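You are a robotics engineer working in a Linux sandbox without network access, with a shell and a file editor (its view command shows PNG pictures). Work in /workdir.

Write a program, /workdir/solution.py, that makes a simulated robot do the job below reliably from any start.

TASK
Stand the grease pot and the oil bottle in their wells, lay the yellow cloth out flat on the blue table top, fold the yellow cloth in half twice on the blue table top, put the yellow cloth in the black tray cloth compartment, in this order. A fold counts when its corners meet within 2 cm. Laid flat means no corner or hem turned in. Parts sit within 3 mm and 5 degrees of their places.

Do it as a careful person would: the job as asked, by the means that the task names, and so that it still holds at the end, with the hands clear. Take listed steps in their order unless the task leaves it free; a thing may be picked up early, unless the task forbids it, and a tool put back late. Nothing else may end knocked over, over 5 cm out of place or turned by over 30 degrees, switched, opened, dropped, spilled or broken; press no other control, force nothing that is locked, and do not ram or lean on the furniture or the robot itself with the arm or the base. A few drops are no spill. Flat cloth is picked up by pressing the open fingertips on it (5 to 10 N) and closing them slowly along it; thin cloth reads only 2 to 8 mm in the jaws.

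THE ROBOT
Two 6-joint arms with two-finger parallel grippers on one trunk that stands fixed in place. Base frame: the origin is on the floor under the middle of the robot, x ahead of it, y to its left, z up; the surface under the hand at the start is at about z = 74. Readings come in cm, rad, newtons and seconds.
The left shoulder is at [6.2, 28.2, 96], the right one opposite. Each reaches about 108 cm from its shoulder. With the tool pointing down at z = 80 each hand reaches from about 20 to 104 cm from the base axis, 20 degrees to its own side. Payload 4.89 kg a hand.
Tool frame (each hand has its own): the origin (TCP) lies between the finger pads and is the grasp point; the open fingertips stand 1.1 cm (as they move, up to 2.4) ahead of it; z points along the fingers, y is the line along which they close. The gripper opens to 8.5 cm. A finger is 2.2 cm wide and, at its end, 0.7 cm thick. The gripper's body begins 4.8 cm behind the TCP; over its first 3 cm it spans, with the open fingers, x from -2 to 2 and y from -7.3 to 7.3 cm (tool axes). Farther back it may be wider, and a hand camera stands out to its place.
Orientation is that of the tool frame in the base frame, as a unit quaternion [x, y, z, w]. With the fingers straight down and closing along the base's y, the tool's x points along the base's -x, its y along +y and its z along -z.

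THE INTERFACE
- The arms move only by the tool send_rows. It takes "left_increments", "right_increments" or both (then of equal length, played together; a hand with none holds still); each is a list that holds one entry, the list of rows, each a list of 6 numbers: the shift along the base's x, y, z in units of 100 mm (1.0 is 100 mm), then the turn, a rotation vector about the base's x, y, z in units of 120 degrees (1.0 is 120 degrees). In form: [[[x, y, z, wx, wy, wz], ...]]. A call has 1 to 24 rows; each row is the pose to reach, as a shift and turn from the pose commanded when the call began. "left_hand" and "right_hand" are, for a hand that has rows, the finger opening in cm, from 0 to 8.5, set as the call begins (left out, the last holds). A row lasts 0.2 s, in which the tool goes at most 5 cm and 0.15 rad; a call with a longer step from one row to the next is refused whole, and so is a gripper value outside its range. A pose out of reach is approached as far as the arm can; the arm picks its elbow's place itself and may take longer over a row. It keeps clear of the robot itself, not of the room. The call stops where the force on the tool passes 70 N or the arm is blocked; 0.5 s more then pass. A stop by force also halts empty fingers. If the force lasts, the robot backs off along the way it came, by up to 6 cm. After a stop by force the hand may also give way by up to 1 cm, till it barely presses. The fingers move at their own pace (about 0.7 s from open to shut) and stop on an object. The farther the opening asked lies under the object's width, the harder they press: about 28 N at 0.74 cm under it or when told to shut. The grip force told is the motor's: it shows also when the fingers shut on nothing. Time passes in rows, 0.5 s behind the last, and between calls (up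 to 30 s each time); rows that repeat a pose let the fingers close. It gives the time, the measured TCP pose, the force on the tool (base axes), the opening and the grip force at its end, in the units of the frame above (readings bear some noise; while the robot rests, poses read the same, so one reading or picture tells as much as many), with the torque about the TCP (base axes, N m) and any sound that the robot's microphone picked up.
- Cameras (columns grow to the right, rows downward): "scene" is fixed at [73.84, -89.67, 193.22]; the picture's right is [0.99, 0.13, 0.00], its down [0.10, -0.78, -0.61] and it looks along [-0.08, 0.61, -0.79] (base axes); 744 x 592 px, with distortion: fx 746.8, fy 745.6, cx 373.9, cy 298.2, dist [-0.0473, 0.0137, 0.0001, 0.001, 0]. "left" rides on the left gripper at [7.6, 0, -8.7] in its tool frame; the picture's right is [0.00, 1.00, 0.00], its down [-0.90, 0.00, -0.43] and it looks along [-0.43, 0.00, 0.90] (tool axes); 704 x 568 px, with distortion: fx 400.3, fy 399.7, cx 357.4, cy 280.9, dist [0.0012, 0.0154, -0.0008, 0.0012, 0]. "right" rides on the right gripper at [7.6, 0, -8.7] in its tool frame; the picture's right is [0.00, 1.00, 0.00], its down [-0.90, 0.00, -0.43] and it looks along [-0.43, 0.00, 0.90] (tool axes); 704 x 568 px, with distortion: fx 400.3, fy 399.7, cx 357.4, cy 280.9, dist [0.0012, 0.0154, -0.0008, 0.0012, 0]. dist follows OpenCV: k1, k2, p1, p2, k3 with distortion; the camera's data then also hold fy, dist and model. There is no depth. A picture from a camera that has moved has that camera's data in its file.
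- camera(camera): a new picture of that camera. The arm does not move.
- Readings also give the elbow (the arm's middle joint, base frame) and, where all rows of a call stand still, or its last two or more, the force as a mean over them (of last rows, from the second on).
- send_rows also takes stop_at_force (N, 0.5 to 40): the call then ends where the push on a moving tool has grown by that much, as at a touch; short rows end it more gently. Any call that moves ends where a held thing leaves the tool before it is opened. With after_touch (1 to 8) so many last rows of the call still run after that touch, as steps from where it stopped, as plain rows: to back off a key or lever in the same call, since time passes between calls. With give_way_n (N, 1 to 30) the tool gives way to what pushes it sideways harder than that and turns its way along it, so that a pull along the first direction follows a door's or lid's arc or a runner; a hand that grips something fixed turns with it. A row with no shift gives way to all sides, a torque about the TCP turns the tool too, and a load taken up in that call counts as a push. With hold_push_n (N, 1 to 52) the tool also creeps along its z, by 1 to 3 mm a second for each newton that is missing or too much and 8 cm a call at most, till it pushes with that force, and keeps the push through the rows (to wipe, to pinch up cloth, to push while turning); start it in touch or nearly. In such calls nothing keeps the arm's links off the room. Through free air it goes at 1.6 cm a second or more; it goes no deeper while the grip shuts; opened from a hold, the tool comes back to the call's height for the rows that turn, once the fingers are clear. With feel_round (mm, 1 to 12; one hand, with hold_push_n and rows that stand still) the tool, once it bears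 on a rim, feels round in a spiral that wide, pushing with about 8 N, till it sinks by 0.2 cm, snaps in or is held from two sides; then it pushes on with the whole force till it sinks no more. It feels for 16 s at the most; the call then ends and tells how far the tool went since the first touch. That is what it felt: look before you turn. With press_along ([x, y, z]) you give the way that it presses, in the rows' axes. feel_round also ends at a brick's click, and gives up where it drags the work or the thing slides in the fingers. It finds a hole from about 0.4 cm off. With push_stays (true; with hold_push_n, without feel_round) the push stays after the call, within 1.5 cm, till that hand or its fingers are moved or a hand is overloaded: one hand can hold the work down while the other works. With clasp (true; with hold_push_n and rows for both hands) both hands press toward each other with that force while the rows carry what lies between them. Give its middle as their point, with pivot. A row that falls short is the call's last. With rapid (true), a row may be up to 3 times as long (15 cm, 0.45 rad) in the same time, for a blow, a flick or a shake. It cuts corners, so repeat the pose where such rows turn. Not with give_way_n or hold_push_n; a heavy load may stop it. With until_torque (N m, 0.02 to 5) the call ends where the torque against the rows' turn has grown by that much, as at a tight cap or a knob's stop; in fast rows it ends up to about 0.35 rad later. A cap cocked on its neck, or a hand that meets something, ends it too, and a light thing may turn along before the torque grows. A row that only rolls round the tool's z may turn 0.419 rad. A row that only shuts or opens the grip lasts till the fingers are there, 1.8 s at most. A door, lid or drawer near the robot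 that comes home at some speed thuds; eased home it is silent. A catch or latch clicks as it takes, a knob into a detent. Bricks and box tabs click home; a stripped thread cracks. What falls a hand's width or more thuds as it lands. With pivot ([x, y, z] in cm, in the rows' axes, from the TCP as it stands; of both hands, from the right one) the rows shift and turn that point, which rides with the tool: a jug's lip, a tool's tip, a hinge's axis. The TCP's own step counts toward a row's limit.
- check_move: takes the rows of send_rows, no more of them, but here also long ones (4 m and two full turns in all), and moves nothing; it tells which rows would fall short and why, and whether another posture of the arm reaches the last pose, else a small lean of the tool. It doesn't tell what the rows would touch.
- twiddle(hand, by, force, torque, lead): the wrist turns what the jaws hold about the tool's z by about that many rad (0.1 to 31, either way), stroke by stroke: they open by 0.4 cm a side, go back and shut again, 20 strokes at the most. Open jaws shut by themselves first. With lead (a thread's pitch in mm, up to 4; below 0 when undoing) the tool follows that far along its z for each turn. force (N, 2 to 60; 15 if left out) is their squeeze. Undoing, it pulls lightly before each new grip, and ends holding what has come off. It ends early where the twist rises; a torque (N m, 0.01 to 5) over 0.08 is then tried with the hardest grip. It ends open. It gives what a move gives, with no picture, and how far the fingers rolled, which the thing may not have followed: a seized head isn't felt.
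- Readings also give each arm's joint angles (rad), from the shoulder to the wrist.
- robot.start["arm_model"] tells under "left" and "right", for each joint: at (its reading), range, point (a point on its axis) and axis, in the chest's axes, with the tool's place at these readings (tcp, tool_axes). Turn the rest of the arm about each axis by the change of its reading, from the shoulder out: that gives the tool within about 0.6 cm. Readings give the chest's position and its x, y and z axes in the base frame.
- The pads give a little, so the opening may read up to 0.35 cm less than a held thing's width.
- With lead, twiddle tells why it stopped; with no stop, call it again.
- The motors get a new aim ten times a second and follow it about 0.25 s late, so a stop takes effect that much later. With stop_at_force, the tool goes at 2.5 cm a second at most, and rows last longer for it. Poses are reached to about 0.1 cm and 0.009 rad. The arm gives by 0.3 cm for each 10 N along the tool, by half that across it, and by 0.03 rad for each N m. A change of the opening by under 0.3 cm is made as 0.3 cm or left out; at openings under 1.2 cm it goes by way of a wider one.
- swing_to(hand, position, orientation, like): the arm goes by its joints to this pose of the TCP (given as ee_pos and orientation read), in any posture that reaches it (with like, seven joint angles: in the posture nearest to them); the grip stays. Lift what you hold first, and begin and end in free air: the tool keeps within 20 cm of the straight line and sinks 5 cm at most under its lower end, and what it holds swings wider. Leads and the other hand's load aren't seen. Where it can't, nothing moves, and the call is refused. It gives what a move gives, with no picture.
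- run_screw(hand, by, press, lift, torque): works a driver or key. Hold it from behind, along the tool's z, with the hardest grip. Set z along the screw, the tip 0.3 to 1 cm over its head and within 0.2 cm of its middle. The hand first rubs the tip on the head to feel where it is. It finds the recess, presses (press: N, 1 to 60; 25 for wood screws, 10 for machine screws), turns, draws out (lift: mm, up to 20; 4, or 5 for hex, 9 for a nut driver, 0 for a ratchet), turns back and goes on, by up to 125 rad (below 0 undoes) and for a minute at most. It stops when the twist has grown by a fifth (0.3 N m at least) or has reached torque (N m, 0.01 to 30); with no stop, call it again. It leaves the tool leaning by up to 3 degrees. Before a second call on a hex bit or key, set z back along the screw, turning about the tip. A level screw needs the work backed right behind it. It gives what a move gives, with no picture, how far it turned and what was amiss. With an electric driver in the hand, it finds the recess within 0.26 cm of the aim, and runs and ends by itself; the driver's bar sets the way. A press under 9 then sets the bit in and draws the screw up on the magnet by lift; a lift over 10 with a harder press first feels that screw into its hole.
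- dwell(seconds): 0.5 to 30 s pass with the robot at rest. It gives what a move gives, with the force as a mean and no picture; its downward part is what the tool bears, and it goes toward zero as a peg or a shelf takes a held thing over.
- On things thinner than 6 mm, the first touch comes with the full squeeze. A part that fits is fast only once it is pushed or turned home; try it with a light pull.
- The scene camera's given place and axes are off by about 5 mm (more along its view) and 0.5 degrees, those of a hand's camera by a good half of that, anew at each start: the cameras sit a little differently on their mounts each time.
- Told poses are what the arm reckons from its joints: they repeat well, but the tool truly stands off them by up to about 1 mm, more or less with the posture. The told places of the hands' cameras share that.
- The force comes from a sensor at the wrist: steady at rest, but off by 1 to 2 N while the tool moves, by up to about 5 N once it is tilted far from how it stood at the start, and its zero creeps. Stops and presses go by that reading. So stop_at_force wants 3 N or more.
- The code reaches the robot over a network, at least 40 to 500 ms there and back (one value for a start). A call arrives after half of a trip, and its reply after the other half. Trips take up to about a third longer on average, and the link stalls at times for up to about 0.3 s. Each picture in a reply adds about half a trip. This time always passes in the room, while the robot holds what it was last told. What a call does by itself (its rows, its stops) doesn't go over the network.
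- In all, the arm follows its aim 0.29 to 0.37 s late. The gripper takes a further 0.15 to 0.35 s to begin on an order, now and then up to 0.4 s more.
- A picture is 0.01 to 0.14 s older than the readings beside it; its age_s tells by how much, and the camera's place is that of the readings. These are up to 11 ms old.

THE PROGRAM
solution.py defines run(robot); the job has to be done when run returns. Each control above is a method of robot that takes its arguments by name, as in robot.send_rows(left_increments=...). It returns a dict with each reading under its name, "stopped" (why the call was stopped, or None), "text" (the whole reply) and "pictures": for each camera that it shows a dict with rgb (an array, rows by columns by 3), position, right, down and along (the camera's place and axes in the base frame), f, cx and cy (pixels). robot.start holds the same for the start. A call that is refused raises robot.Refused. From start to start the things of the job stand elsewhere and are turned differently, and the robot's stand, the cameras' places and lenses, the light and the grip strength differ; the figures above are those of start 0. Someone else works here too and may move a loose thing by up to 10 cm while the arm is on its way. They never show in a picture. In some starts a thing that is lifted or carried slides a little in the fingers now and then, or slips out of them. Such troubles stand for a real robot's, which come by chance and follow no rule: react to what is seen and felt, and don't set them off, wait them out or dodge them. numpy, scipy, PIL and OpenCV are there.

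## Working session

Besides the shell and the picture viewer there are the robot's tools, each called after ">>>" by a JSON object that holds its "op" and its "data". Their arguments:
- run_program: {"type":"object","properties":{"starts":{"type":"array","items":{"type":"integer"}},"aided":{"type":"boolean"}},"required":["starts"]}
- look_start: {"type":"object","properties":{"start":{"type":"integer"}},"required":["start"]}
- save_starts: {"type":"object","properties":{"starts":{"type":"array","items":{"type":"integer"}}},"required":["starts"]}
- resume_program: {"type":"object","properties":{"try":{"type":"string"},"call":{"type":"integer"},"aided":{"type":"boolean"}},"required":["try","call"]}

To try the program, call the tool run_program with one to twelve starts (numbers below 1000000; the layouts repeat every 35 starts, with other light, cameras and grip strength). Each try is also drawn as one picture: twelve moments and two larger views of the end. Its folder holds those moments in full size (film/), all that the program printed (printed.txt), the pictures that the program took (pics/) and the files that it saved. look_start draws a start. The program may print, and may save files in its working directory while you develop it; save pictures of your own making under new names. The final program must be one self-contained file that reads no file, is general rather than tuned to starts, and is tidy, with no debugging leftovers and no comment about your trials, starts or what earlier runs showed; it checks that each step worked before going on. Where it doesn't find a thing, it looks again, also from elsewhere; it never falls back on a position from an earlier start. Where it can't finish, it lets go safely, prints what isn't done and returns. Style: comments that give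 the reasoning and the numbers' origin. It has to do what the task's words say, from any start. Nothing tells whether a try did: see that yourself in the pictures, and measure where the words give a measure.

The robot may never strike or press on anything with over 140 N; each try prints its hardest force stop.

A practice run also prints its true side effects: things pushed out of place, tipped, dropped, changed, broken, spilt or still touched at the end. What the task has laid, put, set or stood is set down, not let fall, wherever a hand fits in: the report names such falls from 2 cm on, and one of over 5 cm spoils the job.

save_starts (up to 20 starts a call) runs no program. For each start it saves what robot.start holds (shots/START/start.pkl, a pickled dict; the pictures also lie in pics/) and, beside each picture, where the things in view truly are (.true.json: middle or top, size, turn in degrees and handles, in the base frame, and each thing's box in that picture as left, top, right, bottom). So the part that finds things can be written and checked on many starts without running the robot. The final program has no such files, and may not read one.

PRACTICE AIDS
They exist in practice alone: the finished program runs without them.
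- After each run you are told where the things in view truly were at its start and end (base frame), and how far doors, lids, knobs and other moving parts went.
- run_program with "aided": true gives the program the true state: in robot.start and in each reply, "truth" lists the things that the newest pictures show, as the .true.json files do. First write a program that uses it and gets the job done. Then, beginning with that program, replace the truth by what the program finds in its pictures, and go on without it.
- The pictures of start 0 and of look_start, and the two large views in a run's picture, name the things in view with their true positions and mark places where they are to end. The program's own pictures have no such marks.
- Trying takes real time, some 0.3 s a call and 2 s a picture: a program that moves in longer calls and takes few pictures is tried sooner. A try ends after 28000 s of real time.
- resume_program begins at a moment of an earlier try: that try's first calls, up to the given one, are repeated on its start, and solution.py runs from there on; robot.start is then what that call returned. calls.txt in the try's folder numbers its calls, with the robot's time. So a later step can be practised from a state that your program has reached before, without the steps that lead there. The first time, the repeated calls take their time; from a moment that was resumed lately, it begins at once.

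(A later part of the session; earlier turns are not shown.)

```bash
cd /workdir; cat dev/dbg.py dev/x_common.py dev/e9.py
```

```text
# ---- development only -------------------------------------------------------
import os, pickle, time
_T0 = time.time(); _N = [0]; TRUTH = {}
def START(): return int(os.getcwd().split('start')[-1].split('_')[0])
def _remember(reply):
    for t in reply.get('truth') or []: TRUTH[t['name']] = t
def cloth_truth():
    c = TRUTH.get('yellow cloth')
    return None if c is None else (c['own_corners'], c['lies_open'], c['top_z'])
def corner_gaps():
    c = np.array(TRUTH['yellow cloth']['own_corners'])
    return {f'{i}{j}': round(dist(c[i], c[j]), 1) for i in range(4) for j in range(i + 1, 4)}
_LOG = open('log.txt', 'w')
def log(*a): print(*a, file=_LOG, flush=True)
_print = print
def print(*a, **k):
    if 'file' not in k: _print(*a, file=_LOG, flush=True)
    _print(*a, **k)
_send, _picture = Body.send, Body.picture
def send(self, rows, jaws=None, **options):
    _send(self, rows, jaws, **options)
    L = self.readings; _N[0] += 1
    s = ' | '.join(f"{h[0]} {np.round(self.at(h), 2).tolist()} F{L[h+'_contact_force']} g{L[h+'_finger_gap']}/{L[h+'_grasp_force']}" for h in rows)
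    log(f"   #{_N[0]} [{time.time()-_T0:5.0f}] t={L['time_s']} n={len(next(iter(rows.values())))} {jaws or ''} {options or ''} {s}", (L['stopped'] or '')[:110])
    extra = [l for l in L['text'].split('\n') if not l.startswith(('time_s', 'left_', 'right_', 'chest', 'left joints', 'right joints', 'truth')) and l.strip() and l != L['stopped']]
    extra = [l for l in extra if not l.startswith('stops so far')]
    if extra: log('      TEXT:', ' / '.join(extra)[:500])
def picture(self, camera, tag=''):
    r = self.robot.camera(camera=camera); _N[0] += 1
    TRUTH.pop('yellow cloth', None); _remember(r)
    P = r['pictures'][camera]
    rec = dict(pic={k: v for k, v in P.items() if k != 'rgb'}, png=cv2.imencode('.png', np.asarray(P['rgb'], np.uint8))[1], truth=r.get('truth'), reply={k: v for k, v in self.readings.items() if k not in ('pictures', 'truth', 'text')})
    if not tag:
        import inspect
        tag = '-'.join(f.function for f in inspect.stack()[1:4] if f.function not in ('view', 'run', '<module>', '<dictcomp>', '<listcomp>'))
    pickle.dump(rec, open(f'p{_N[0]:03d}_{camera}_{tag}.pkl', 'wb'))
    log(f'   #{_N[0]} PIC {camera} {tag}', cloth_truth() or '')
    return P
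Body.send, Body.picture = send, picture
Z = 74.0
PARK = {'left': pose((35, 42), 105, 0.3), 'right': pose((35, -42), 105, -0.3)}
X = np.array([1.0, 0])
def own():
    return np.array(TRUTH['yellow cloth']['own_corners'])
def look(b, h, xy, tag, z=108, multi=True):
    o = 'left' if h == 'right' else 'right'
    offs = [(0, 0), (0, -12), (0, 12), (-12, 0)] if multi else [(0, 0)]
    for k, (dx, dy) in enumerate(offs):
        b.move({h: within_reach(h, pose((xy[0] + 2 + dx, xy[1] + dy), z, 0, (-0.2 - dx / 60, 0))), o: PARK[o]}, jaws={h: OPEN})
        b.picture(h, tag + str(k))
def pinch(b, G, gap=3.0, push=6, pics=False, mode=0):
    b.move({h: raised(p, 12) for h, p in G.items()}, jaws={h: gap for h in G})
    for h in G: b.picture(h, 'hover')
    b.move({h: raised(p, 1.0) for h, p in G.items()})
    b.move({h: raised(p, -1) for h, p in G.items()}, speed=0.5, stop_at_force=4)
    if len(G) > 1: b.stay(list(G), 2, hold_push_n=push)
    if mode == 0:
        b.stay(list(G), 3, {h: 0 for h in G}, hold_push_n=push)
    elif mode == 1:
        b.stay(list(G), 3, {h: 1.3 for h in G}, hold_push_n=push)
        b.stay(list(G), 1, {h: 0 for h in G})
    else:
        b.stay(list(G), 1, {h: 0 for h in G})
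    log('  pinch', mode, [(b.gap(h), b.readings[h + '_grasp_force'], b.force(h)[2]) for h in G], b.readings['time_s'])
    if pics:
        for h in G: b.picture(h, 'pinched')
def closing(v, prefer):
    "yaw at which the jaws close along v, nearest to prefer"
    return prefer + wrap(heading(v) - np.pi / 2 - prefer, np.pi)
def spread(b, P, C, bulk, W, x_end, mode=0, drag=38, lean=0.3, height=1.0, press=False, flap=0, gap=3.0):
    "P: two points, C: their inward directions"
    best = None
    for order in ((0, 1), (1, 0)):
        e = unit(P[order[0]] - P[order[1]]); th = wrap(np.pi / 2 - heading(e))
        n = left_of(e) * np.sign(left_of(e) @ (bulk - P[0]))
        for flips in itertools.product((-1, 0, 1), repeat=2):
            G = {}; Y = {}; cost = abs(th); ok = True
            for h, k, f in zip(HANDS, order, flips):
                y0 = closing(C[k], 0) + f * np.pi
                G[h] = within_reach(h, pose(P[k], Z, y0), along=towards(y0), most=0.5)
                Y[h] = y0 + wrap(heading(n) - heading(C[k])) + th
                a = Arm(h, G[h]); a2 = Arm(h, pose((x_end, W + SIDE[h] * 14), Z, Y[h]))
                ok &= a.fits and abs(Y[h] - a2.bearing) < 2.8
                cost += 0.3 * abs(y0 - a.bearing) + 0.5 * abs(Y[h] + SIDE[h] * 1.57) + 3 * np.linalg.norm(G[h][4:])
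            if ok and clearance(G['left'], G['right']) > 1.5 and (best is None or cost < best[0]): best = cost, G, Y, th
    cost, G, Y, th = best
    pinch(b, G, gap=gap, mode=mode)
    L, R = b.at('left'), b.at('right')
    d = dist(L[:2], R[:2]); mid = (L[:2] + R[:2]) / 2
    def both(x, z, w, lean=0.0):
        return {h: within_reach(h, pose((x, W + SIDE[h] * w / 2), z, Y[h], (lean, 0)), along=X) for h in HANDS}
    xs = x_end + drag
    path = {h: [] for h in HANDS}
    for t in np.linspace(0, 1, 9)[1:]:
        s = np.clip((t - 0.25) / 0.75, 0, 1)
        m = mid + s * (np.array([xs - 8, W]) - mid); e = towards(np.pi / 2 - th * (1 - s))
        for h in HANDS:
            path[h].append(within_reach(h, pose(m + SIDE[h] * e * (d - 2 * min(1, 4 * t)) / 2, Z + 36 * min(1, t * 1.6), G[h][3] + s * (Y[h] - G[h][3]))))
    b.follow(path, speed=3)
    b.move(both(xs - 8, Z + 36, 44), speed=0.5, stop_at_force=4)
    w = dist(b.at('left')[:2], b.at('right')[:2]); log('  TAUT', round(w, 1), round(d, 1), [b.gap(h) for h in HANDS])
    b.picture('scene', 'taut')
    w -= 0.8
    b.move(both(xs, Z + 33, w), speed=2)
    Q = [both(xs - 5, Z + 27, w, 0.1), both(x_end + 6, Z + 4, w, lean), both(x_end, Z + height, w, lean)]
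    if flap: Q = Q[:1] + [both(x_end + 2, Z + flap + 3, w, 0), both(x_end - 1, Z + flap + 0.7, w - 0.5, -0.3), both(x_end, Z + 0.5 * flap + 0.4, w - 1.0, -0.3), both(x_end + 0.3, Z + 0.25, w - 1.2, 0)]
    b.follow({h: [p[h] for p in Q] for h in HANDS}, speed=2.5)
    if flap: b.stay(HANDS, 2, hold_push_n=3)
    R = {h: b.at(h) for h in HANDS}
    b.set_jaws({h: gap for h in HANDS})
    b.move({h: raised(R[h], 6) for h in HANDS}); b.picture('right', 'released'); log('REL', own().tolist())
    if press:
        b.move({h: pose(R[h][:2], Z + 3, R[h][3]) for h in HANDS}, jaws={h: 0 for h in HANDS})
        b.move({h: pose(R[h][:2], Z - 0.5, R[h][3]) for h in HANDS}, speed=0.5, stop_at_force=4)
        b.stay(HANDS, 2, hold_push_n=8)
        b.move({h: raised(R[h], 6) for h in HANDS}); b.picture('right', 'pressed'); log('PRESSED', own().tolist())
    b.move({h: raised(R[h], 15) for h in HANDS})
    return w
def table():
    return np.array(TRUTH['black tray']['centre'][:2]) + [16, -23.5] if 'black tray' in TRUTH else np.array(TRUTH['blue table top']['top'][:2])
def tips(idx):
    "for corners idx: height and how far each is short of the place where the flat cloth would have it"
    c = own(); out = []
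    for k in idx:
        nb = [j for j in ((k + 1) % 4, (k + 3) % 4) if j not in idx][0]
        out.append((round(c[k, 2] - 74.1, 1), round(dist(c[k, :2], c[nb, :2]), 1)))
    return out, round(dist(c[idx[0], :2], c[idx[1], :2]), 1), TRUTH['yellow cloth']['lies_open']
def relay(b, W, x_end, far=True, gap=2.2, depth=1.7, side=1.4, height=1.0, lean=0.3, slack=0.8, iron=0):
    c = own(); order = np.argsort(c[:, 0]); idx = list(order[2:] if far else order[:2])
    idx.sort(key=lambda k: -c[k, 1]); m = c[:, :2].mean(0)
    e = unit(c[idx[0], :2] - c[idx[1], :2]); n = left_of(e) * np.sign(left_of(e) @ (m - c[idx[0], :2]))
    G = {}
    for h, k in zip(HANDS, idx):
        y = closing(n, -SIDE[h] * 1.57)
        G[h] = pose(c[k, :2] - SIDE[h] * side * e + (depth - gap / 2) * n, Z, y)
    pinch(b, G, gap=gap, mode=2, push=5)
    d = dist(G['left'][:2], G['right'][:2])
    def both(x, z, w, lean=0.0):
        return {h: within_reach(h, pose((x, W + SIDE[h] * w / 2), z, -SIDE[h] * 1.57, (lean, 0)), along=X) for h in HANDS}
    w = d - slack; xs = x_end + 38; x0 = G['left'][0]
    Q = [both(x0 + n[0] * 3, Z + 8, w), both(x0 + n[0] * 8, Z + 25, w), both(xs - 3, Z + 35, w), both(xs, Z + 33, w)]
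    b.follow({h: [p[h] for p in Q] for h in HANDS}, speed=3)
    Q = [both(xs - 5, Z + 27, w, 0.15), both(x_end + 6, Z + 3 + height, w, lean), both(x_end, Z + height, w, lean)]
    if flap: Q = Q[:1] + [both(x_end + 2, Z + flap + 3, w, 0), both(x_end - 1, Z + flap + 0.7, w - 0.5, -0.3), both(x_end, Z + 0.5 * flap + 0.4, w - 1.0, -0.3), both(x_end + 0.3, Z + 0.25, w - 1.2, 0)]
    b.follow({h: [p[h] for p in Q] for h in HANDS}, speed=2.5)
    if flap: b.stay(HANDS, 2, hold_push_n=3)
    b.picture('right', 'held'); print('  held', tips(idx))
    P = {h: b.at(h) for h in HANDS}
    b.set_jaws({h: 2.0 for h in HANDS})
    b.follow({h: [P[h] + [-3, 0, 0.7, 0, 0, 0], P[h] + [-3, 0, 5, 0, 0, 0], pose(P[h][:2] + [2, 0], Z + 7, P[h][3])] for h in HANDS}, speed=2)
    for h in HANDS: b.picture(h, 'released')
    print('  released', tips(idx))
    c = own()
    if iron:
        b.set_jaws({h: 0 for h in HANDS})
        paths = {}
        for h, k in zip(HANDS, idx):
            q = c[k, :2]; y = -SIDE[h] * 1.57
            if iron == 1:   # level stroke outwards, just over the cloth
                a = q + [4, -SIDE[h] * 0.9]; z = q + [-2.5, -SIDE[h] * 0.9]
                paths[h] = [pose(a, Z + 3, y), pose(a, Z + 0.35, y), pose(z, Z + 0.35, y), pose(z, Z + 4, y)]
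            elif iron == 2:  # slanting down onto the tip
                a = q + [2.5, -SIDE[h] * 0.9]; z = q + [-0.4, -SIDE[h] * 0.9]
                paths[h] = [pose(a, Z + 3, y), pose(a, Z + 1.4, y), pose(z + [0.4, 0], Z + 0.5, y), pose(z, Z + 0.0, y), pose(z, Z + 0.0, y), pose(z, Z + 4, y)]
            else:  # diagonal stroke, the hands pull against each other
                a = q + [3, -SIDE[h] * 7]; z = q + [-1.2, SIDE[h] * 1.5]
                paths[h] = [pose(a, Z + 3, y), pose(a, Z + 0.3, y), pose(z, Z + 0.3, y), pose(z, Z + 4, y)]
        b.move({h: p[0] for h, p in paths.items()})
        b.follow({h: p[1:] for h, p in paths.items()}, speed=0.7)
        b.move({h: pose(c[k, :2], Z + 7, -SIDE[h] * 1.57) for h, k in zip(HANDS, idx)}, jaws={h: 3 for h in HANDS})
        for h in HANDS: b.picture(h, 'ironed')
        print('  ironed', iron, tips(idx), 'shift', np.round((own() - c)[[k for k in range(4) if k not in idx], 0], 1))
def first_lay(b, r=1.2, **k):
    tab = table(); W = tab[1] - 10; x_end = 46
    c = own(); m = np.array(TRUTH['yellow cloth']['centre'][:2])
    C = [unit(m - c[k, :2]) for k in (3, 2)]; P = [c[j, :2] + r * u for j, u in zip((3, 2), C)]
    spread(b, P, C, m, W, x_end, mode=2, **k)
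    look(b, 'right', (x_end + 15, W), 'first', multi=False); log('FLAT', TRUTH['yellow cloth']['lies_open'], corner_gaps(), own().tolist())
    return W
def grab(b, G, gap, push=6):
    H = list(G)
    b.move({h: raised(p, 8) for h, p in G.items()}, jaws={h: gap for h in G})
    b.move({h: raised(p, 1.5) for h, p in G.items()})
    b.move({h: raised(p, -1) for h, p in G.items()}, speed=0.5, stop_at_force=4)
    b.stay(H, 2, hold_push_n=push)
    b.stay(H, 1, {h: 0 for h in H})
    log('GRAB', [(b.gap(h), b.readings[h + '_grasp_force']) for h in H])
    return all(b.gap(h) > 0.08 for h in H)
def state(b, h, tag, xy=None):
    if xy is not None: look(b, h, xy, tag, z=98, multi=False)
    else: b.picture(h, tag)
    log('STATE', tag, corner_gaps(), own().tolist(), TRUTH['yellow cloth']['top_z'])
def put(b, n, opening=2.0, rise=0.7):
    H = list(n); P = {h: b.at(h) for h in H}
    b.set_jaws({h: opening for h in H})
    b.follow({h: [P[h] + [*(3.5 * n[h]), rise, 0, 0, 0], P[h] + [*(4 * n[h]), 8, 0, 0, 0]] for h in H}, speed=2)
def run(robot):
    try: main(robot)
    except Exception:
        import traceback; log(traceback.format_exc()); print('EXC', traceback.format_exc()[-120:])
def frame():
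    c = own()[:, :2]; o = np.argsort(c[:, 0])
    return sorted(o[:2], key=lambda k: -c[k, 1]), sorted(o[2:], key=lambda k: -c[k, 1])
def drape(b, E, d, L, lean, height, floor=Z, run=7, tag='', over=2.5):
    "E: hand -> end place; the cloth hangs L under the tips"
    P = {h: b.at(h) for h in E}
    def at(back, z, l): return {h: pose(E[h] - back * d, floor + z, P[h][3], -l * d) for h in E}
    b.move({h: pose(P[h][:2], Z + L + over, P[h][3]) for h in E}, speed=1.5)
    b.move(at(L + run, L + over, 0), speed=2); b.stay(list(E), 3)
    Q = [at(L + run - 2, L - 0.3, 0), at(L + run * 0.2, L - 2.5, 0.1 * lean), at(0.4 * L, 0.45 * L, 0.7 * lean), at(1.5, height + 1.2, lean), at(0, height, lean)]
    b.follow({h: [q[h] for q in Q] for h in E}, speed=1.5)
def sides():
    c = own(); D = lambda i, j: round(dist(c[i, :2], c[j, :2]), 1)
    return TRUTH['yellow cloth']['lies_open'], [D(0, 1), D(1, 2), D(2, 3), D(3, 0)], [D(0, 2), D(1, 3)], (c[:, 2] - 74.1).round(1).tolist()
def pull(b, i, j, push, by, inset=4.5):
    c = own()[:, :2]
    if c[i, 1] < c[j, 1]: i, j = j, i
    u = unit(c[i] - c[j])
    G = {'left': pose(c[i] - inset * u, Z, closing(u, -0.8)), 'right': pose(c[j] + inset * u, Z, closing(u, 0.8))}
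    b.move({h: raised(p, 10) for h, p in G.items()}, jaws={h: 0 for h in G})
    b.move({h: raised(p, 1.5) for h, p in G.items()})
    b.move({h: raised(p, -1) for h, p in G.items()}, speed=0.5, stop_at_force=3)
    b.stay(HANDS, 2, hold_push_n=push)
    b.move({h: b.at(h) + [*(SIDE[h] * by * u), 0, 0, 0, 0] for h in G}, speed=0.4, hold_push_n=push)
    b.move({h: raised(b.at(h), 10) for h in G})
    b.picture('left', 'pulled'); log('PULL', i, j, push, by, sides())
def stack(tag):
    c = own(); m = c.mean(0)
    log('STACK', tag, 'max3d', max(corner_gaps().values()), 'L1..L4', [(c[k] - [m[0], m[1], 74.1]).round(1).tolist() for k in (1, 2, 3, 0)])
def regrip(b, edge, d, yaw, kind, depth, push):
    out = 1.0; gap = depth + out; lean = {'plain': 0, 'steps': 0, 'leansteps': 0.08}[kind]
    p = pose(edge + (out - gap / 2) * d, Z + 0.4, yaw, -lean * d)
    b.move({'left': raised(p, 8)}, jaws={'left': gap}); b.move({'left': raised(p, 2.5)})
    b.move({'left': raised(p, -1.5)}, speed=0.5, stop_at_force=4); b.stay(['left'], 2, hold_push_n=push)
    if kind != 'plain':
        n = int(np.ceil((gap - 1.4) / 0.9)); step = (gap - 1.4) / n
        for k in range(n):
            b.move({'left': b.at('left') + [*(-d * step / 2), 0, 0, 0, 0]}, speed=0.2, jaws={'left': gap - (k + 1) * step}, hold_push_n=push)
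    b.stay(['left'], 1, {'left': 0})
    log('REGRIP', kind, depth, push, b.gap('left'), b.readings['left_grasp_force'], b.force('left'))
def main(robot):
    b = Body(robot); _remember(robot.start); v = (START() // 35) % 8; rng = np.random.default_rng(v)
    r = [1.2, 3.0, 4.0, 5.0][v % 4]
    W = first_lay(b, r=r, lean=0, height=0.6, press=True, flap=max(r - 1.5, 0), gap=3.0 if v < 4 else 3.5); log('LAID', r, sides())
    pull(b, 1, 3, [4, 8][v // 4], 2.0); pull(b, 0, 2, 4, 1.0)
    look(b, 'right', (60, W), 'smooth', multi=False)
    gap, side = 3.5, 4
    N, F = frame(); c = own()[:, :2]
    M = [(c[a] + c[f]) / 2 for a, f in zip(N, F)]; e = unit(M[0] - M[1]); n = left_of(e)
    G = {h: pose(m - SIDE[h] * side * e, Z, closing(n, -SIDE[h] * 1.57)) for h, m in zip(HANDS, M)}
    grab(b, G, gap)
    drape(b, {h: G[h][:2] + 10 * n for h in HANDS}, n, 15.7 - gap / 2, 0.7, 1.5, tag='1')
    put(b, {h: n for h in HANDS}, 1.4)
    state(b, 'right', 'fold1', (57, W))
    c = own()[:, :2]; A = (c[N[0]] + c[F[0]]) / 2; B = (c[N[1]] + c[F[1]]) / 2
    d = unit(A - B); f = left_of(d)
    gap, push, off = [(8, 6, 6.5), (8, 12, 6.5), (7, 9, 6.5), (8.5, 18, 6.5)][(v + v // 4) % 4]
    b.move({'right': PARK['right']})
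    G = {'left': pose((A + B) / 2 + off * f, Z, closing(d, 0))}
    grab(b, G, gap, push); log('VAR2', gap, push, off)
    E = G['left'][:2] + 8 * d; depth = gap / 2
    for it in range(4):
        drape(b, {'left': E}, d, 15.7 - depth, 0.6, 1.6)
        put(b, {'left': d}, 1.8)
        state(b, 'left', f'packet{it}_', E - 6 * d); stack(it)
        if it == 3: break
        kind = ['plain', 'steps', 'leansteps'][(v + it) % 3]; edge = E + (depth - 0.3) * d
        depth = float(rng.choice([2.5, 4.0])); push = int(rng.choice([6, 12]))
        regrip(b, edge, d, G['left'][3], kind, depth, push); b.picture('left', f'regrip{it}')
    print(v, corner_gaps())
```

```bash
cd /workdir; sed -i 's/r = \[1.2, 3.0, 4.0, 5.0\]/r = [1.2, 2.2, 3.0, 4.0]/' dev/e9.py; cat dev/a_core.py dev/dbg.py dev/x_common.py dev/e9.py > solution.py; for s in 8 43 78 113 253; do python3 tools/mock.py $s 2>&1 | tail -3; done; cat tools/mock.py tools/rows.py
```

```text
0 {'01': 31.0, '02': 43.9, '03': 31.0, '12': 31.0, '13': 43.9, '23': 31.2}
mock ok
1 {'01': 31.0, '02': 43.9, '03': 31.0, '12': 31.0, '13': 43.9, '23': 31.2}
mock ok
2 {'01': 31.0, '02': 43.9, '03': 31.0, '12': 31.0, '13': 43.9, '23': 31.2}
mock ok
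3 {'01': 31.0, '02': 43.9, '03': 31.0, '12': 31.0, '13': 43.9, '23': 31.2}
mock ok
7 {'01': 31.0, '02': 43.9, '03': 31.0, '12': 31.0, '13': 43.9, '23': 31.2}
mock ok
"kinematic stand-in for the robot, to catch plain bugs"
import sys, pickle, numpy as np, runpy, os, copy
from scipy.spatial.transform import Rotation as R
class Refused(Exception): pass
class Mock:
    Refused = Refused
    def __init__(s, n):
        s.start = pickle.load(open(f'/workdir/shots/{n}/start.pkl', 'rb'))
        import json, glob
        s.start['truth'] = [t for f in glob.glob(f'/workdir/shots/{n}/pics/*.true.json') for t in json.load(open(f))['things']]
        for t in s.start['truth']:
            if t['name'] == 'yellow cloth': s.cl = t
        s.r = {k: v for k, v in s.start.items() if k not in ('pictures', 'truth')}; s.n = 0
    def send_rows(s, **k):
        s.r = copy.deepcopy(s.r); s.r['stopped'] = None; s.r['text'] = ''; s.n += 1
        for h in ('left', 'right'):
            if h + '_increments' in k:
                rows = np.array(k[h + '_increments'][0]); assert 1 <= len(rows) <= 24
                d = np.diff(np.vstack([np.zeros(6), rows]), axis=0)
                assert np.linalg.norm(d[:, :3], axis=1).max() <= 0.5, 'long row'
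                q = R.from_rotvec(np.vstack([np.zeros(3), rows[:, 3:]]) * np.radians(120))
                assert (q[1:] * q[:-1].inv()).magnitude().max() <= 0.15, 'long turn'
                s.r[h + '_ee_pos'] = list(np.array(s.r[h + '_ee_pos']) + rows[-1, :3] * 10)
                s.r[h + '_orientation'] = list((q[-1] * R.from_quat(s.r[h + '_orientation'])).as_quat())
                if h + '_hand' in k: s.r[h + '_finger_gap'] = max(k[h + '_hand'], 0.2)
        if s.n > 12: s.cl['own_corners'] = [[75, -28, 74.1], [75, 3, 74.1], [44, 3.1, 74.1], [44, -28.1, 74.1]]
        return s.r
    def camera(s, camera): return dict(pictures=s.start['pictures'], truth=s.start['truth'])
    def dwell(s, seconds): return s.r
n = int(sys.argv[1]); os.makedirs(f'/workdir/tmp/mock_start{n}', exist_ok=True); os.chdir(f'/workdir/tmp/mock_start{n}')
runpy.run_path('/workdir/solution.py')['run'](Mock(n % 35)); print('mock ok')
"rows.py RUN tag... : one row per start, one column per picture tag"
import sys,glob,cv2,numpy as np
sys.path.insert(0,'/workdir/tools')
from pk import *
run=sys.argv[1]; tags=sys.argv[2:]
ds=sorted(glob.glob(f'/workdir/runs/{run}*'),key=lambda d:int(d.split('start')[-1].split('_')[0]))
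ims=[];lab=[]
for t in tags:
    for d in ds:
        f=sorted(glob.glob(f'{d}/p*{t}.pkl'))
        im=load(f[-1])['pic']['rgb'][:,:,::-1].copy() if f else np.zeros((568,704,3),np.uint8)
        ims.append(im[:420,110:600] if im.shape[0]==568 else im[100:520,150:640]); lab.append(d.split('start')[-1]+' '+t)
cv2.imwrite('/workdir/tmp/m.jpg',montage(ims,len(ds),w=min(450,1920//len(ds)),labels=lab))
```

>>> {"op": "run_program", "data": {"starts": [8,43,78,113,148,183,218,253], "aided": true}}

```text
start 8: the program ran to its end; ended at 220 s after 115 calls; force stops 1, the hardest at 70 N; side effects: none; picture: runs/013_start8/film.png
truly, at the start (base frame, cm): grease pot middle [80.8, 28.7, 76.7], turned -154.0 degrees; oil bottle middle [78.1, 16.1, 78.2], turned 113.0 degrees; yellow cloth middle [65.0, -6.3, 76.1], its own corners [[70.3, -15.7, 75.8], [66.1, -4.8, 74.1], [67.4, 5.9, 74.5], [52.6, -9.9, 74.1]], 25% lying open; blue table top top [64.8, -1.3, 74.0], turned 90.0 degrees; black tray cloth compartment top [52.0, 22.2, 74.4], turned 90.0 degrees; brown carton right bottom flap middle [38.3, 75.0, 74.5], turned to -0.0 degrees (shut 90.0, open 0.0); brown carton back bottom flap middle [37.9, 78.0, 75.1], turned to 0.0 degrees (shut 90.0, open 0.0); red tape gun middle [50.2, 54.4, 76.9], turned 10.0 degrees; brown carton back wall middle [46.8, 78.0, 75.1], turned to 178.0 degrees (shut 90.0, open 0.0); brown carton back top flap middle [55.7, 78.0, 75.1], turned to 0.0 degrees (shut 90.0, open 0.0); order label middle [69.3, 72.0, 81.5], turned -90.0 degrees; brown carton front bottom flap middle [37.9, 94.0, 74.2], turned to 0.0 degrees (shut 90.0, open 0.0); brown carton left bottom flap middle [38.3, 97.0, 74.8], turned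 to 0.0 degrees (shut 90.0, open 0.0); copper choke middle [66.5, -48.5, 75.8], turned -90.0 degrees; copper choke middle [59.5, -48.5, 75.8], turned -90.0 degrees; thumb nut middle [74.0, -48.5, 76.3], turned -90.0 degrees
truly, at the end (base frame, cm): grease pot middle [80.8, 28.7, 76.7], turned -154.0 degrees; oil bottle middle [78.1, 16.1, 78.2], turned 113.0 degrees; yellow cloth middle [56.8, -13.2, 75.8], its own corners [[63.8, -17.2, 74.5], [54.6, -12.3, 74.1], [62.1, -12.7, 74.1], [60.4, -15.8, 74.1]], 21% lying open; blue table top top [64.8, -1.3, 74.0], turned 90.0 degrees; black tray cloth compartment top [52.0, 22.2, 74.4], turned 90.0 degrees; copper choke middle [59.5, -48.5, 75.8], turned -90.0 degrees; brush clip middle [59.5, -54.7, 75.5], turned -90.0 degrees; black tray middle [48.8, 22.2, 75.5], turned -90.0 degrees; motor bearing middle [59.5, -61.0, 75.3], turned -90.0 degrees
truly, parts that move: brown carton right bottom flap turns from 90 (shut) to 0 (open) degrees: -0 at the start, -0 to -0 on the way, -0 at the end; brown carton back bottom flap turns from 90 (shut) to 0 (open) degrees: 0 at the start, 0 to 0 on the way, 0 at the end; brown carton back wall turns from 90 (shut) to 0 (open) degrees: 178 at the start, 178 to 178 on the way, 178 at the end; brown carton back top flap turns from 90 (shut) to 0 (open) degrees: 0 at the start, 0 to 0 on the way, 0 at the end; brown carton front bottom flap turns from 90 (shut) to 0 (open) degrees: 0 at the start, 0 to 0 on the way, 0 at the end; brown carton left bottom flap turns from 90 (shut) to 0 (open) degrees: 0 at the start, 0 to 0 on the way, 0 at the end
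0 {'01': 10.4, '02': 4.8, '03': 3.7, '12': 7.5, '13': 6.8, '23': 3.5}

start 43: the program ran to its end; ended at 196 s after 117 calls; force stops 0; side effects: none; picture: runs/013_start43/film.png
truly, at the start (base frame, cm): grease pot middle [80.8, 28.7, 76.7], turned -154.0 degrees; oil bottle middle [78.1, 16.1, 78.2], turned 113.0 degrees; yellow cloth middle [65.0, -6.3, 76.1], its own corners [[70.3, -15.7, 75.8], [66.1, -4.8, 74.1], [67.4, 5.9, 74.5], [52.6, -9.9, 74.1]], 25% lying open; blue table top top [64.8, -1.3, 74.0], turned 90.0 degrees; black tray cloth compartment top [52.0, 22.2, 74.4], turned 90.0 degrees; black tray middle [48.8, 22.2, 75.5], turned -90.0 degrees; red tape gun middle [50.2, 54.4, 76.9], turned 10.0 degrees
truly, at the end (base frame, cm): yellow cloth middle [55.5, -33.4, 75.5], its own corners [[52.8, -36.9, 74.1], [67.8, -28.1, 74.8], [55.2, -38.3, 77.7], [51.8, -37.9, 74.1]], 26% lying open; blue table top top [64.8, -1.3, 74.0], turned 90.0 degrees; black tray cloth compartment top [52.0, 22.2, 74.4], turned 90.0 degrees; copper choke middle [59.5, -48.5, 75.8], turned -90.0 degrees; copper choke middle [66.5, -48.5, 75.8], turned -90.0 degrees; thumb nut middle [74.0, -48.5, 76.3], turned -90.0 degrees; brush clip middle [59.5, -54.7, 75.5], turned -90.0 degrees; motor brush middle [66.5, -54.7, 75.7], turned -90.0 degrees; thumb nut middle [74.0, -54.5, 76.3], turned -90.0 degrees; motor parts board middle [67.0, -58.0, 75.3], turned -90.0 degrees; motor brush middle [66.5, -60.5, 75.7], turned -90.0 degrees; motor bearing middle [59.5, -61.0, 75.3], turned -90.0 degrees; bearing cap middle [73.8, -60.5, 75.6], turned -90.0 degrees; mixer armature middle [73.2, -66.5, 81.9], turned -90.0 degrees; brush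 clip middle [66.2, -66.8, 75.5], turned -90.0 degrees; motor bearing middle [59.5, -67.0, 75.3], turned -90.0 degrees
1 {'01': 17.4, '02': 4.5, '03': 1.4, '12': 16.5, '13': 18.8, '23': 5.0}

start 78: the program ran to its end; ended at 184 s after 117 calls; force stops 0; side effects: none; picture: runs/013_start78/film.png
truly, at the start (base frame, cm): grease pot middle [80.8, 28.7, 76.7], turned -154.0 degrees; oil bottle middle [78.1, 16.1, 78.2], turned 113.0 degrees; yellow cloth middle [65.0, -6.2, 76.1], its own corners [[70.4, -15.7, 75.8], [66.1, -4.8, 74.1], [67.4, 5.9, 74.5], [52.6, -9.9, 74.1]], 25% lying open; blue table top top [64.8, -1.3, 74.0], turned 90.0 degrees; black tray cloth compartment top [52.0, 22.2, 74.4], turned 90.0 degrees; black tray middle [48.8, 22.2, 75.5], turned -90.0 degrees; red tape gun middle [50.2, 54.4, 76.9], turned 10.0 degrees
truly, at the end (base frame, cm): grease pot middle [80.8, 28.7, 76.7], turned -154.0 degrees; oil bottle middle [78.1, 16.1, 78.2], turned 113.0 degrees; yellow cloth middle [56.0, -32.7, 75.6], its own corners [[54.6, -37.8, 74.1], [70.9, -34.0, 74.8], [59.8, -32.7, 74.2], [50.8, -39.0, 74.1]], 28% lying open; blue table top top [64.8, -1.3, 74.0], turned 90.0 degrees; black tray cloth compartment top [52.0, 22.2, 74.4], turned 90.0 degrees; copper choke middle [59.5, -48.5, 75.8], turned -90.0 degrees; copper choke middle [66.5, -48.5, 75.8], turned -90.0 degrees; thumb nut middle [74.0, -48.5, 76.3], turned -90.0 degrees; brush clip middle [59.5, -54.7, 75.5], turned -90.0 degrees; motor brush middle [66.5, -54.7, 75.7], turned -90.0 degrees; thumb nut middle [74.0, -54.5, 76.3], turned -90.0 degrees; motor parts board middle [67.0, -58.0, 75.3], turned -90.0 degrees; motor brush middle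 [66.5, -60.5, 75.7], turned -90.0 degrees; motor bearing middle [59.5, -61.0, 75.3], turned -90.0 degrees; bearing cap middle [73.8, -60.5, 75.6], turned -90.0 degrees; mixer armature middle [73.2, -66.5, 81.9], turned -90.0 degrees
2 {'01': 16.8, '02': 7.3, '03': 4.0, '12': 11.2, '13': 20.7, '23': 11.0}

start 113: the program ran to its end; ended at 216 s after 116 calls; force stops 0; side effects: none; picture: runs/013_start113/film.png
truly, at the start (base frame, cm): grease pot middle [80.8, 28.7, 76.7], turned -154.0 degrees; oil bottle middle [78.1, 16.1, 78.2], turned 113.0 degrees; yellow cloth middle [65.0, -6.3, 76.1], its own corners [[70.3, -15.7, 75.8], [66.1, -4.8, 74.1], [67.4, 5.9, 74.5], [52.6, -9.9, 74.1]], 25% lying open; blue table top top [64.8, -1.3, 74.0], turned 90.0 degrees; black tray cloth compartment top [52.0, 22.2, 74.4], turned 90.0 degrees; red tape gun middle [50.2, 54.4, 76.9], turned 10.0 degrees; black tray middle [48.8, 22.2, 75.5], turned -90.0 degrees; order label middle [69.3, 72.0, 81.5], turned -90.0 degrees; copper choke middle [59.5, -48.5, 75.8], turned -90.0 degrees
truly, at the end (base frame, cm): grease pot middle [80.8, 28.7, 76.7], turned -154.0 degrees; oil bottle middle [78.1, 16.1, 78.2], turned 113.0 degrees; yellow cloth middle [56.3, -36.0, 76.0], its own corners [[58.8, -34.2, 76.3], [69.9, -39.8, 75.0], [61.6, -32.7, 76.6], [56.1, -38.5, 77.3]], 29% lying open; blue table top top [64.8, -1.3, 74.0], turned 90.0 degrees; copper choke middle [59.5, -48.5, 75.8], turned -90.0 degrees; copper choke middle [66.5, -48.5, 75.8], turned -90.0 degrees; thumb nut middle [74.0, -48.5, 76.3], turned -90.0 degrees; brush clip middle [59.5, -54.7, 75.5], turned -90.0 degrees; motor brush middle [66.5, -54.7, 75.7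], turned -90.0 degrees; thumb nut middle [74.0, -54.5, 76.3], turned -90.0 degrees; motor parts board middle [67.0, -58.0, 75.3], turned -90.0 degrees; motor brush middle [66.5, -60.5, 75.7], turned -90.0 degrees; motor bearing middle [59.5, -61.0, 75.3], turned -90.0 degrees; bearing cap middle [73.8, -60.5, 75.6], turned -90.0 degrees; mixer armature middle [73.2, -66.5, 81.9], turned -90.0 degrees; brush clip middle [66.2, -66.8, 75.5], turned -90.0 degrees
3 {'01': 12.5, '02': 3.2, '03': 5.2, '12': 11.0, '13': 14.1, '23': 8.0}

start 148: the program ran to its end; ended at 203 s after 117 calls; force stops 0; side effects: none; picture: runs/013_start148/film.png
truly, at the start (base frame, cm): grease pot middle [80.8, 28.7, 76.7], turned -154.0 degrees; oil bottle middle [78.1, 16.1, 78.2], turned 113.0 degrees; yellow cloth middle [65.0, -6.3, 76.1], its own corners [[70.3, -15.7, 75.8], [66.1, -4.8, 74.1], [67.4, 5.9, 74.5], [52.6, -9.9, 74.1]], 25% lying open; blue table top top [64.8, -1.3, 74.0], turned 90.0 degrees; black tray cloth compartment top [52.0, 22.2, 74.4], turned 90.0 degrees; black tray middle [48.8, 22.2, 75.5], turned -90.0 degrees; red tape gun middle [50.2, 54.4, 76.9], turned 10.0 degrees
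truly, at the end (base frame, cm): grease pot middle [80.8, 28.7, 76.7], turned -154.0 degrees; oil bottle middle [78.1, 16.1, 78.2], turned 113.0 degrees; yellow cloth middle [57.9, -13.5, 75.1], its own corners [[64.8, -22.3, 74.3], [61.8, -4.5, 74.1], [68.5, -15.6, 74.1], [62.7, -24.3, 75.3]], 32% lying open; blue table top top [64.8, -1.3, 74.0], turned 90.0 degrees; black tray cloth compartment top [52.0, 22.2, 74.4], turned 90.0 degrees; copper choke middle [59.5, -48.5, 75.8], turned -90.0 degrees; brush clip middle [59.5, -54.7, 75.5], turned -90.0 degrees; black tray middle [48.8, 22.2, 75.5], turned -90.0 degrees; motor bearing middle [59.5, -61.0, 75.3], turned -90.0 degrees
4 {'01': 18.1, '02': 7.7, '03': 3.1, '12': 13.0, '13': 19.9, '23': 10.5}

start 183: the program ran to its end; ended at 238 s after 116 calls; force stops 0; side effects: none; picture: runs/013_start183/film.png
truly, at the start (base frame, cm): grease pot middle [80.8, 28.7, 76.7], turned -154.0 degrees; oil bottle middle [78.1, 16.1, 78.2], turned 113.0 degrees; yellow cloth middle [65.0, -6.3, 76.1], its own corners [[70.3, -15.7, 75.8], [66.1, -4.8, 74.1], [67.4, 5.9, 74.5], [52.6, -9.9, 74.1]], 25% lying open; blue table top top [64.8, -1.3, 74.0], turned 90.0 degrees; black tray cloth compartment top [52.0, 22.2, 74.4], turned 90.0 degrees; black tray middle [48.8, 22.2, 75.5], turned -90.0 degrees; red tape gun middle [50.2, 54.4, 76.9], turned 10.0 degrees; copper choke middle [59.5, -48.5, 75.8], turned -90.0 degrees
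truly, at the end (base frame, cm): grease pot middle [80.8, 28.7, 76.7], turned -154.0 degrees; oil bottle middle [78.1, 16.1, 78.2], turned 113.0 degrees; yellow cloth middle [56.3, -13.3, 75.7], its own corners [[59.4, -14.2, 74.9], [62.8, -18.5, 74.5], [54.4, -5.3, 74.2], [55.5, -22.9, 76.2]], 21% lying open; blue table top top [64.8, -1.3, 74.0], turned 90.0 degrees; black tray cloth compartment top [52.0, 22.2, 74.4], turned 90.0 degrees; copper choke middle [59.5, -48.5, 75.8], turned -90.0 degrees; brush clip middle [59.5, -54.7, 75.5], turned -90.0 degrees; black tray middle [48.8, 22.2, 75.5], turned -90.0 degrees; motor bearing middle [59.5, -61.0, 75.3], turned -90.0 degrees
5 {'01': 5.5, '02': 10.2, '03': 9.6, '12': 15.6, '13': 8.7, '23': 17.7}

start 218: the program ran to its end; ended at 221 s after 120 calls; force stops 2, the hardest at 70 N; side effects: none; picture: runs/013_start218/film.png
truly, at the start (base frame, cm): grease pot middle [80.8, 28.7, 76.7], turned -154.0 degrees; oil bottle middle [78.1, 16.1, 78.2], turned 113.0 degrees; yellow cloth middle [65.0, -6.3, 76.1], its own corners [[70.3, -15.7, 75.8], [66.1, -4.8, 74.1], [67.4, 5.9, 74.5], [52.6, -9.9, 74.1]], 25% lying open; blue table top top [64.8, -1.3, 74.0], turned 90.0 degrees; black tray cloth compartment top [52.0, 22.2, 74.4], turned 90.0 degrees; red tape gun middle [50.2, 54.4, 76.9], turned 10.0 degrees; copper choke middle [66.5, -48.5, 75.8], turned -90.0 degrees; copper choke middle [59.5, -48.5, 75.8], turned -90.0 degrees; thumb nut middle [74.0, -48.5, 76.3], turned -90.0 degrees; order label middle [69.3, 72.0, 81.5], turned -90.0 degrees; black tray middle [48.8, 22.2, 75.5], turned -90.0 degrees; motor brush middle [66.5, -54.7, 75.7], turned -90.0 degrees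; thumb nut middle [74.0, -54.5, 76.3], turned -90.0 degrees; brush clip middle [59.5, -54.7, 75.5], turned -90.0 degrees; label feeder middle [71.9, 72.0, 77.7], turned -90.0 degrees
truly, at the end (base frame, cm): grease pot middle [80.8, 28.7, 76.7], turned -154.0 degrees; oil bottle middle [78.1, 16.1, 78.2], turned 113.0 degrees; yellow cloth middle [58.7, -31.1, 76.0], its own corners [[62.0, -44.1, 74.4], [64.8, -31.3, 74.1], [63.3, -36.9, 74.2], [47.8, -24.1, 76.4]], 23% lying open; blue table top top [64.8, -1.3, 74.0], turned 90.0 degrees; black tray cloth compartment top [52.0, 22.2, 74.4], turned 90.0 degrees; copper choke middle [66.5, -48.5, 75.8], turned -90.0 degrees; copper choke middle [59.5, -48.5, 75.8], turned -90.0 degrees; thumb nut middle [74.0, -48.5, 76.3], turned -90.0 degrees; motor brush middle [66.5, -54.7, 75.7], turned -90.0 degrees; brush clip middle [59.5, -54.7, 75.5], turned -90.0 degrees; thumb nut middle [74.0, -54.5, 76.3], turned -90.0 degrees; motor parts board middle [67.0, -58.0, 75.3], turned -90.0 degrees; motor brush middle [66.5, -60.5, 75.7], turned -90.0 degrees; motor bearing middle [59.5, -61.0, 75.3], turned -90.0 degrees; bearing cap middle [73.8, -60.5, 75.6], turned -90.0 degrees; mixer armature middle [73.2, -66.5, 81.9], turned -90.0 degrees
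6 {'01': 13.1, '02': 7.3, '03': 24.6, '12': 5.8, '13': 18.6, '23': 20.2}

start 253: the program ran to its end; ended at 224 s after 120 calls; force stops 0; side effects: none; picture: runs/013_start253/film.png
truly, at the start (base frame, cm): grease pot middle [80.8, 28.7, 76.7], turned -154.0 degrees; oil bottle middle [78.1, 16.1, 78.2], turned 113.0 degrees; yellow cloth middle [65.0, -6.3, 76.1], its own corners [[70.3, -15.7, 75.8], [66.1, -4.8, 74.1], [67.4, 5.9, 74.5], [52.6, -9.9, 74.1]], 25% lying open; blue table top top [64.8, -1.3, 74.0], turned 90.0 degrees; black tray cloth compartment top [52.0, 22.2, 74.4], turned 90.0 degrees; red tape gun middle [50.2, 54.4, 76.9], turned 10.0 degrees; black tray middle [48.8, 22.2, 75.5], turned -90.0 degrees; order label middle [69.3, 72.0, 81.5], turned -90.0 degrees; label feeder middle [71.9, 72.0, 77.7], turned -90.0 degrees; copper choke middle [59.5, -48.5, 75.8], turned -90.0 degrees
truly, at the end (base frame, cm): grease pot middle [80.8, 28.7, 76.7], turned -154.0 degrees; oil bottle middle [78.1, 16.1, 78.2], turned 113.0 degrees; yellow cloth middle [55.6, -34.8, 75.1], its own corners [[57.4, -35.7, 74.1], [73.7, -35.3, 74.7], [61.1, -33.7, 75.3], [49.3, -40.3, 71.4]], 43% lying open; blue table top top [64.8, -1.3, 74.0], turned 90.0 degrees; black tray cloth compartment top [52.0, 22.2, 74.4], turned 90.0 degrees; copper choke middle [59.5, -48.5, 75.8], turned -90.0 degrees; copper choke middle [66.5, -48.5, 75.8], turned -90.0 degrees; thumb nut middle [74.0, -48.5, 76.3], turned -90.0 degrees; brush clip middle [59.5, -54.7, 75.5], turned -90.0 degrees; motor brush middle [66.5, -54.7, 75.7], turned -90.0 degrees; thumb nut middle [74.0, -54.5, 76.3], turned -90.0 degrees; motor parts board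 middle [67.0, -58.0, 75.3], turned -90.0 degrees; motor brush middle [66.5, -60.5, 75.7], turned -90.0 degrees; motor bearing middle [59.5, -61.0, 75.3], turned -90.0 degrees; bearing cap middle [73.8, -60.5, 75.6], turned -90.0 degrees; mixer armature middle [73.2, -66.5, 81.9], turned -90.0 degrees
7 {'01': 16.3, '02': 4.4, '03': 9.7, '12': 12.7, '13': 25.1, '23': 14.1}
```

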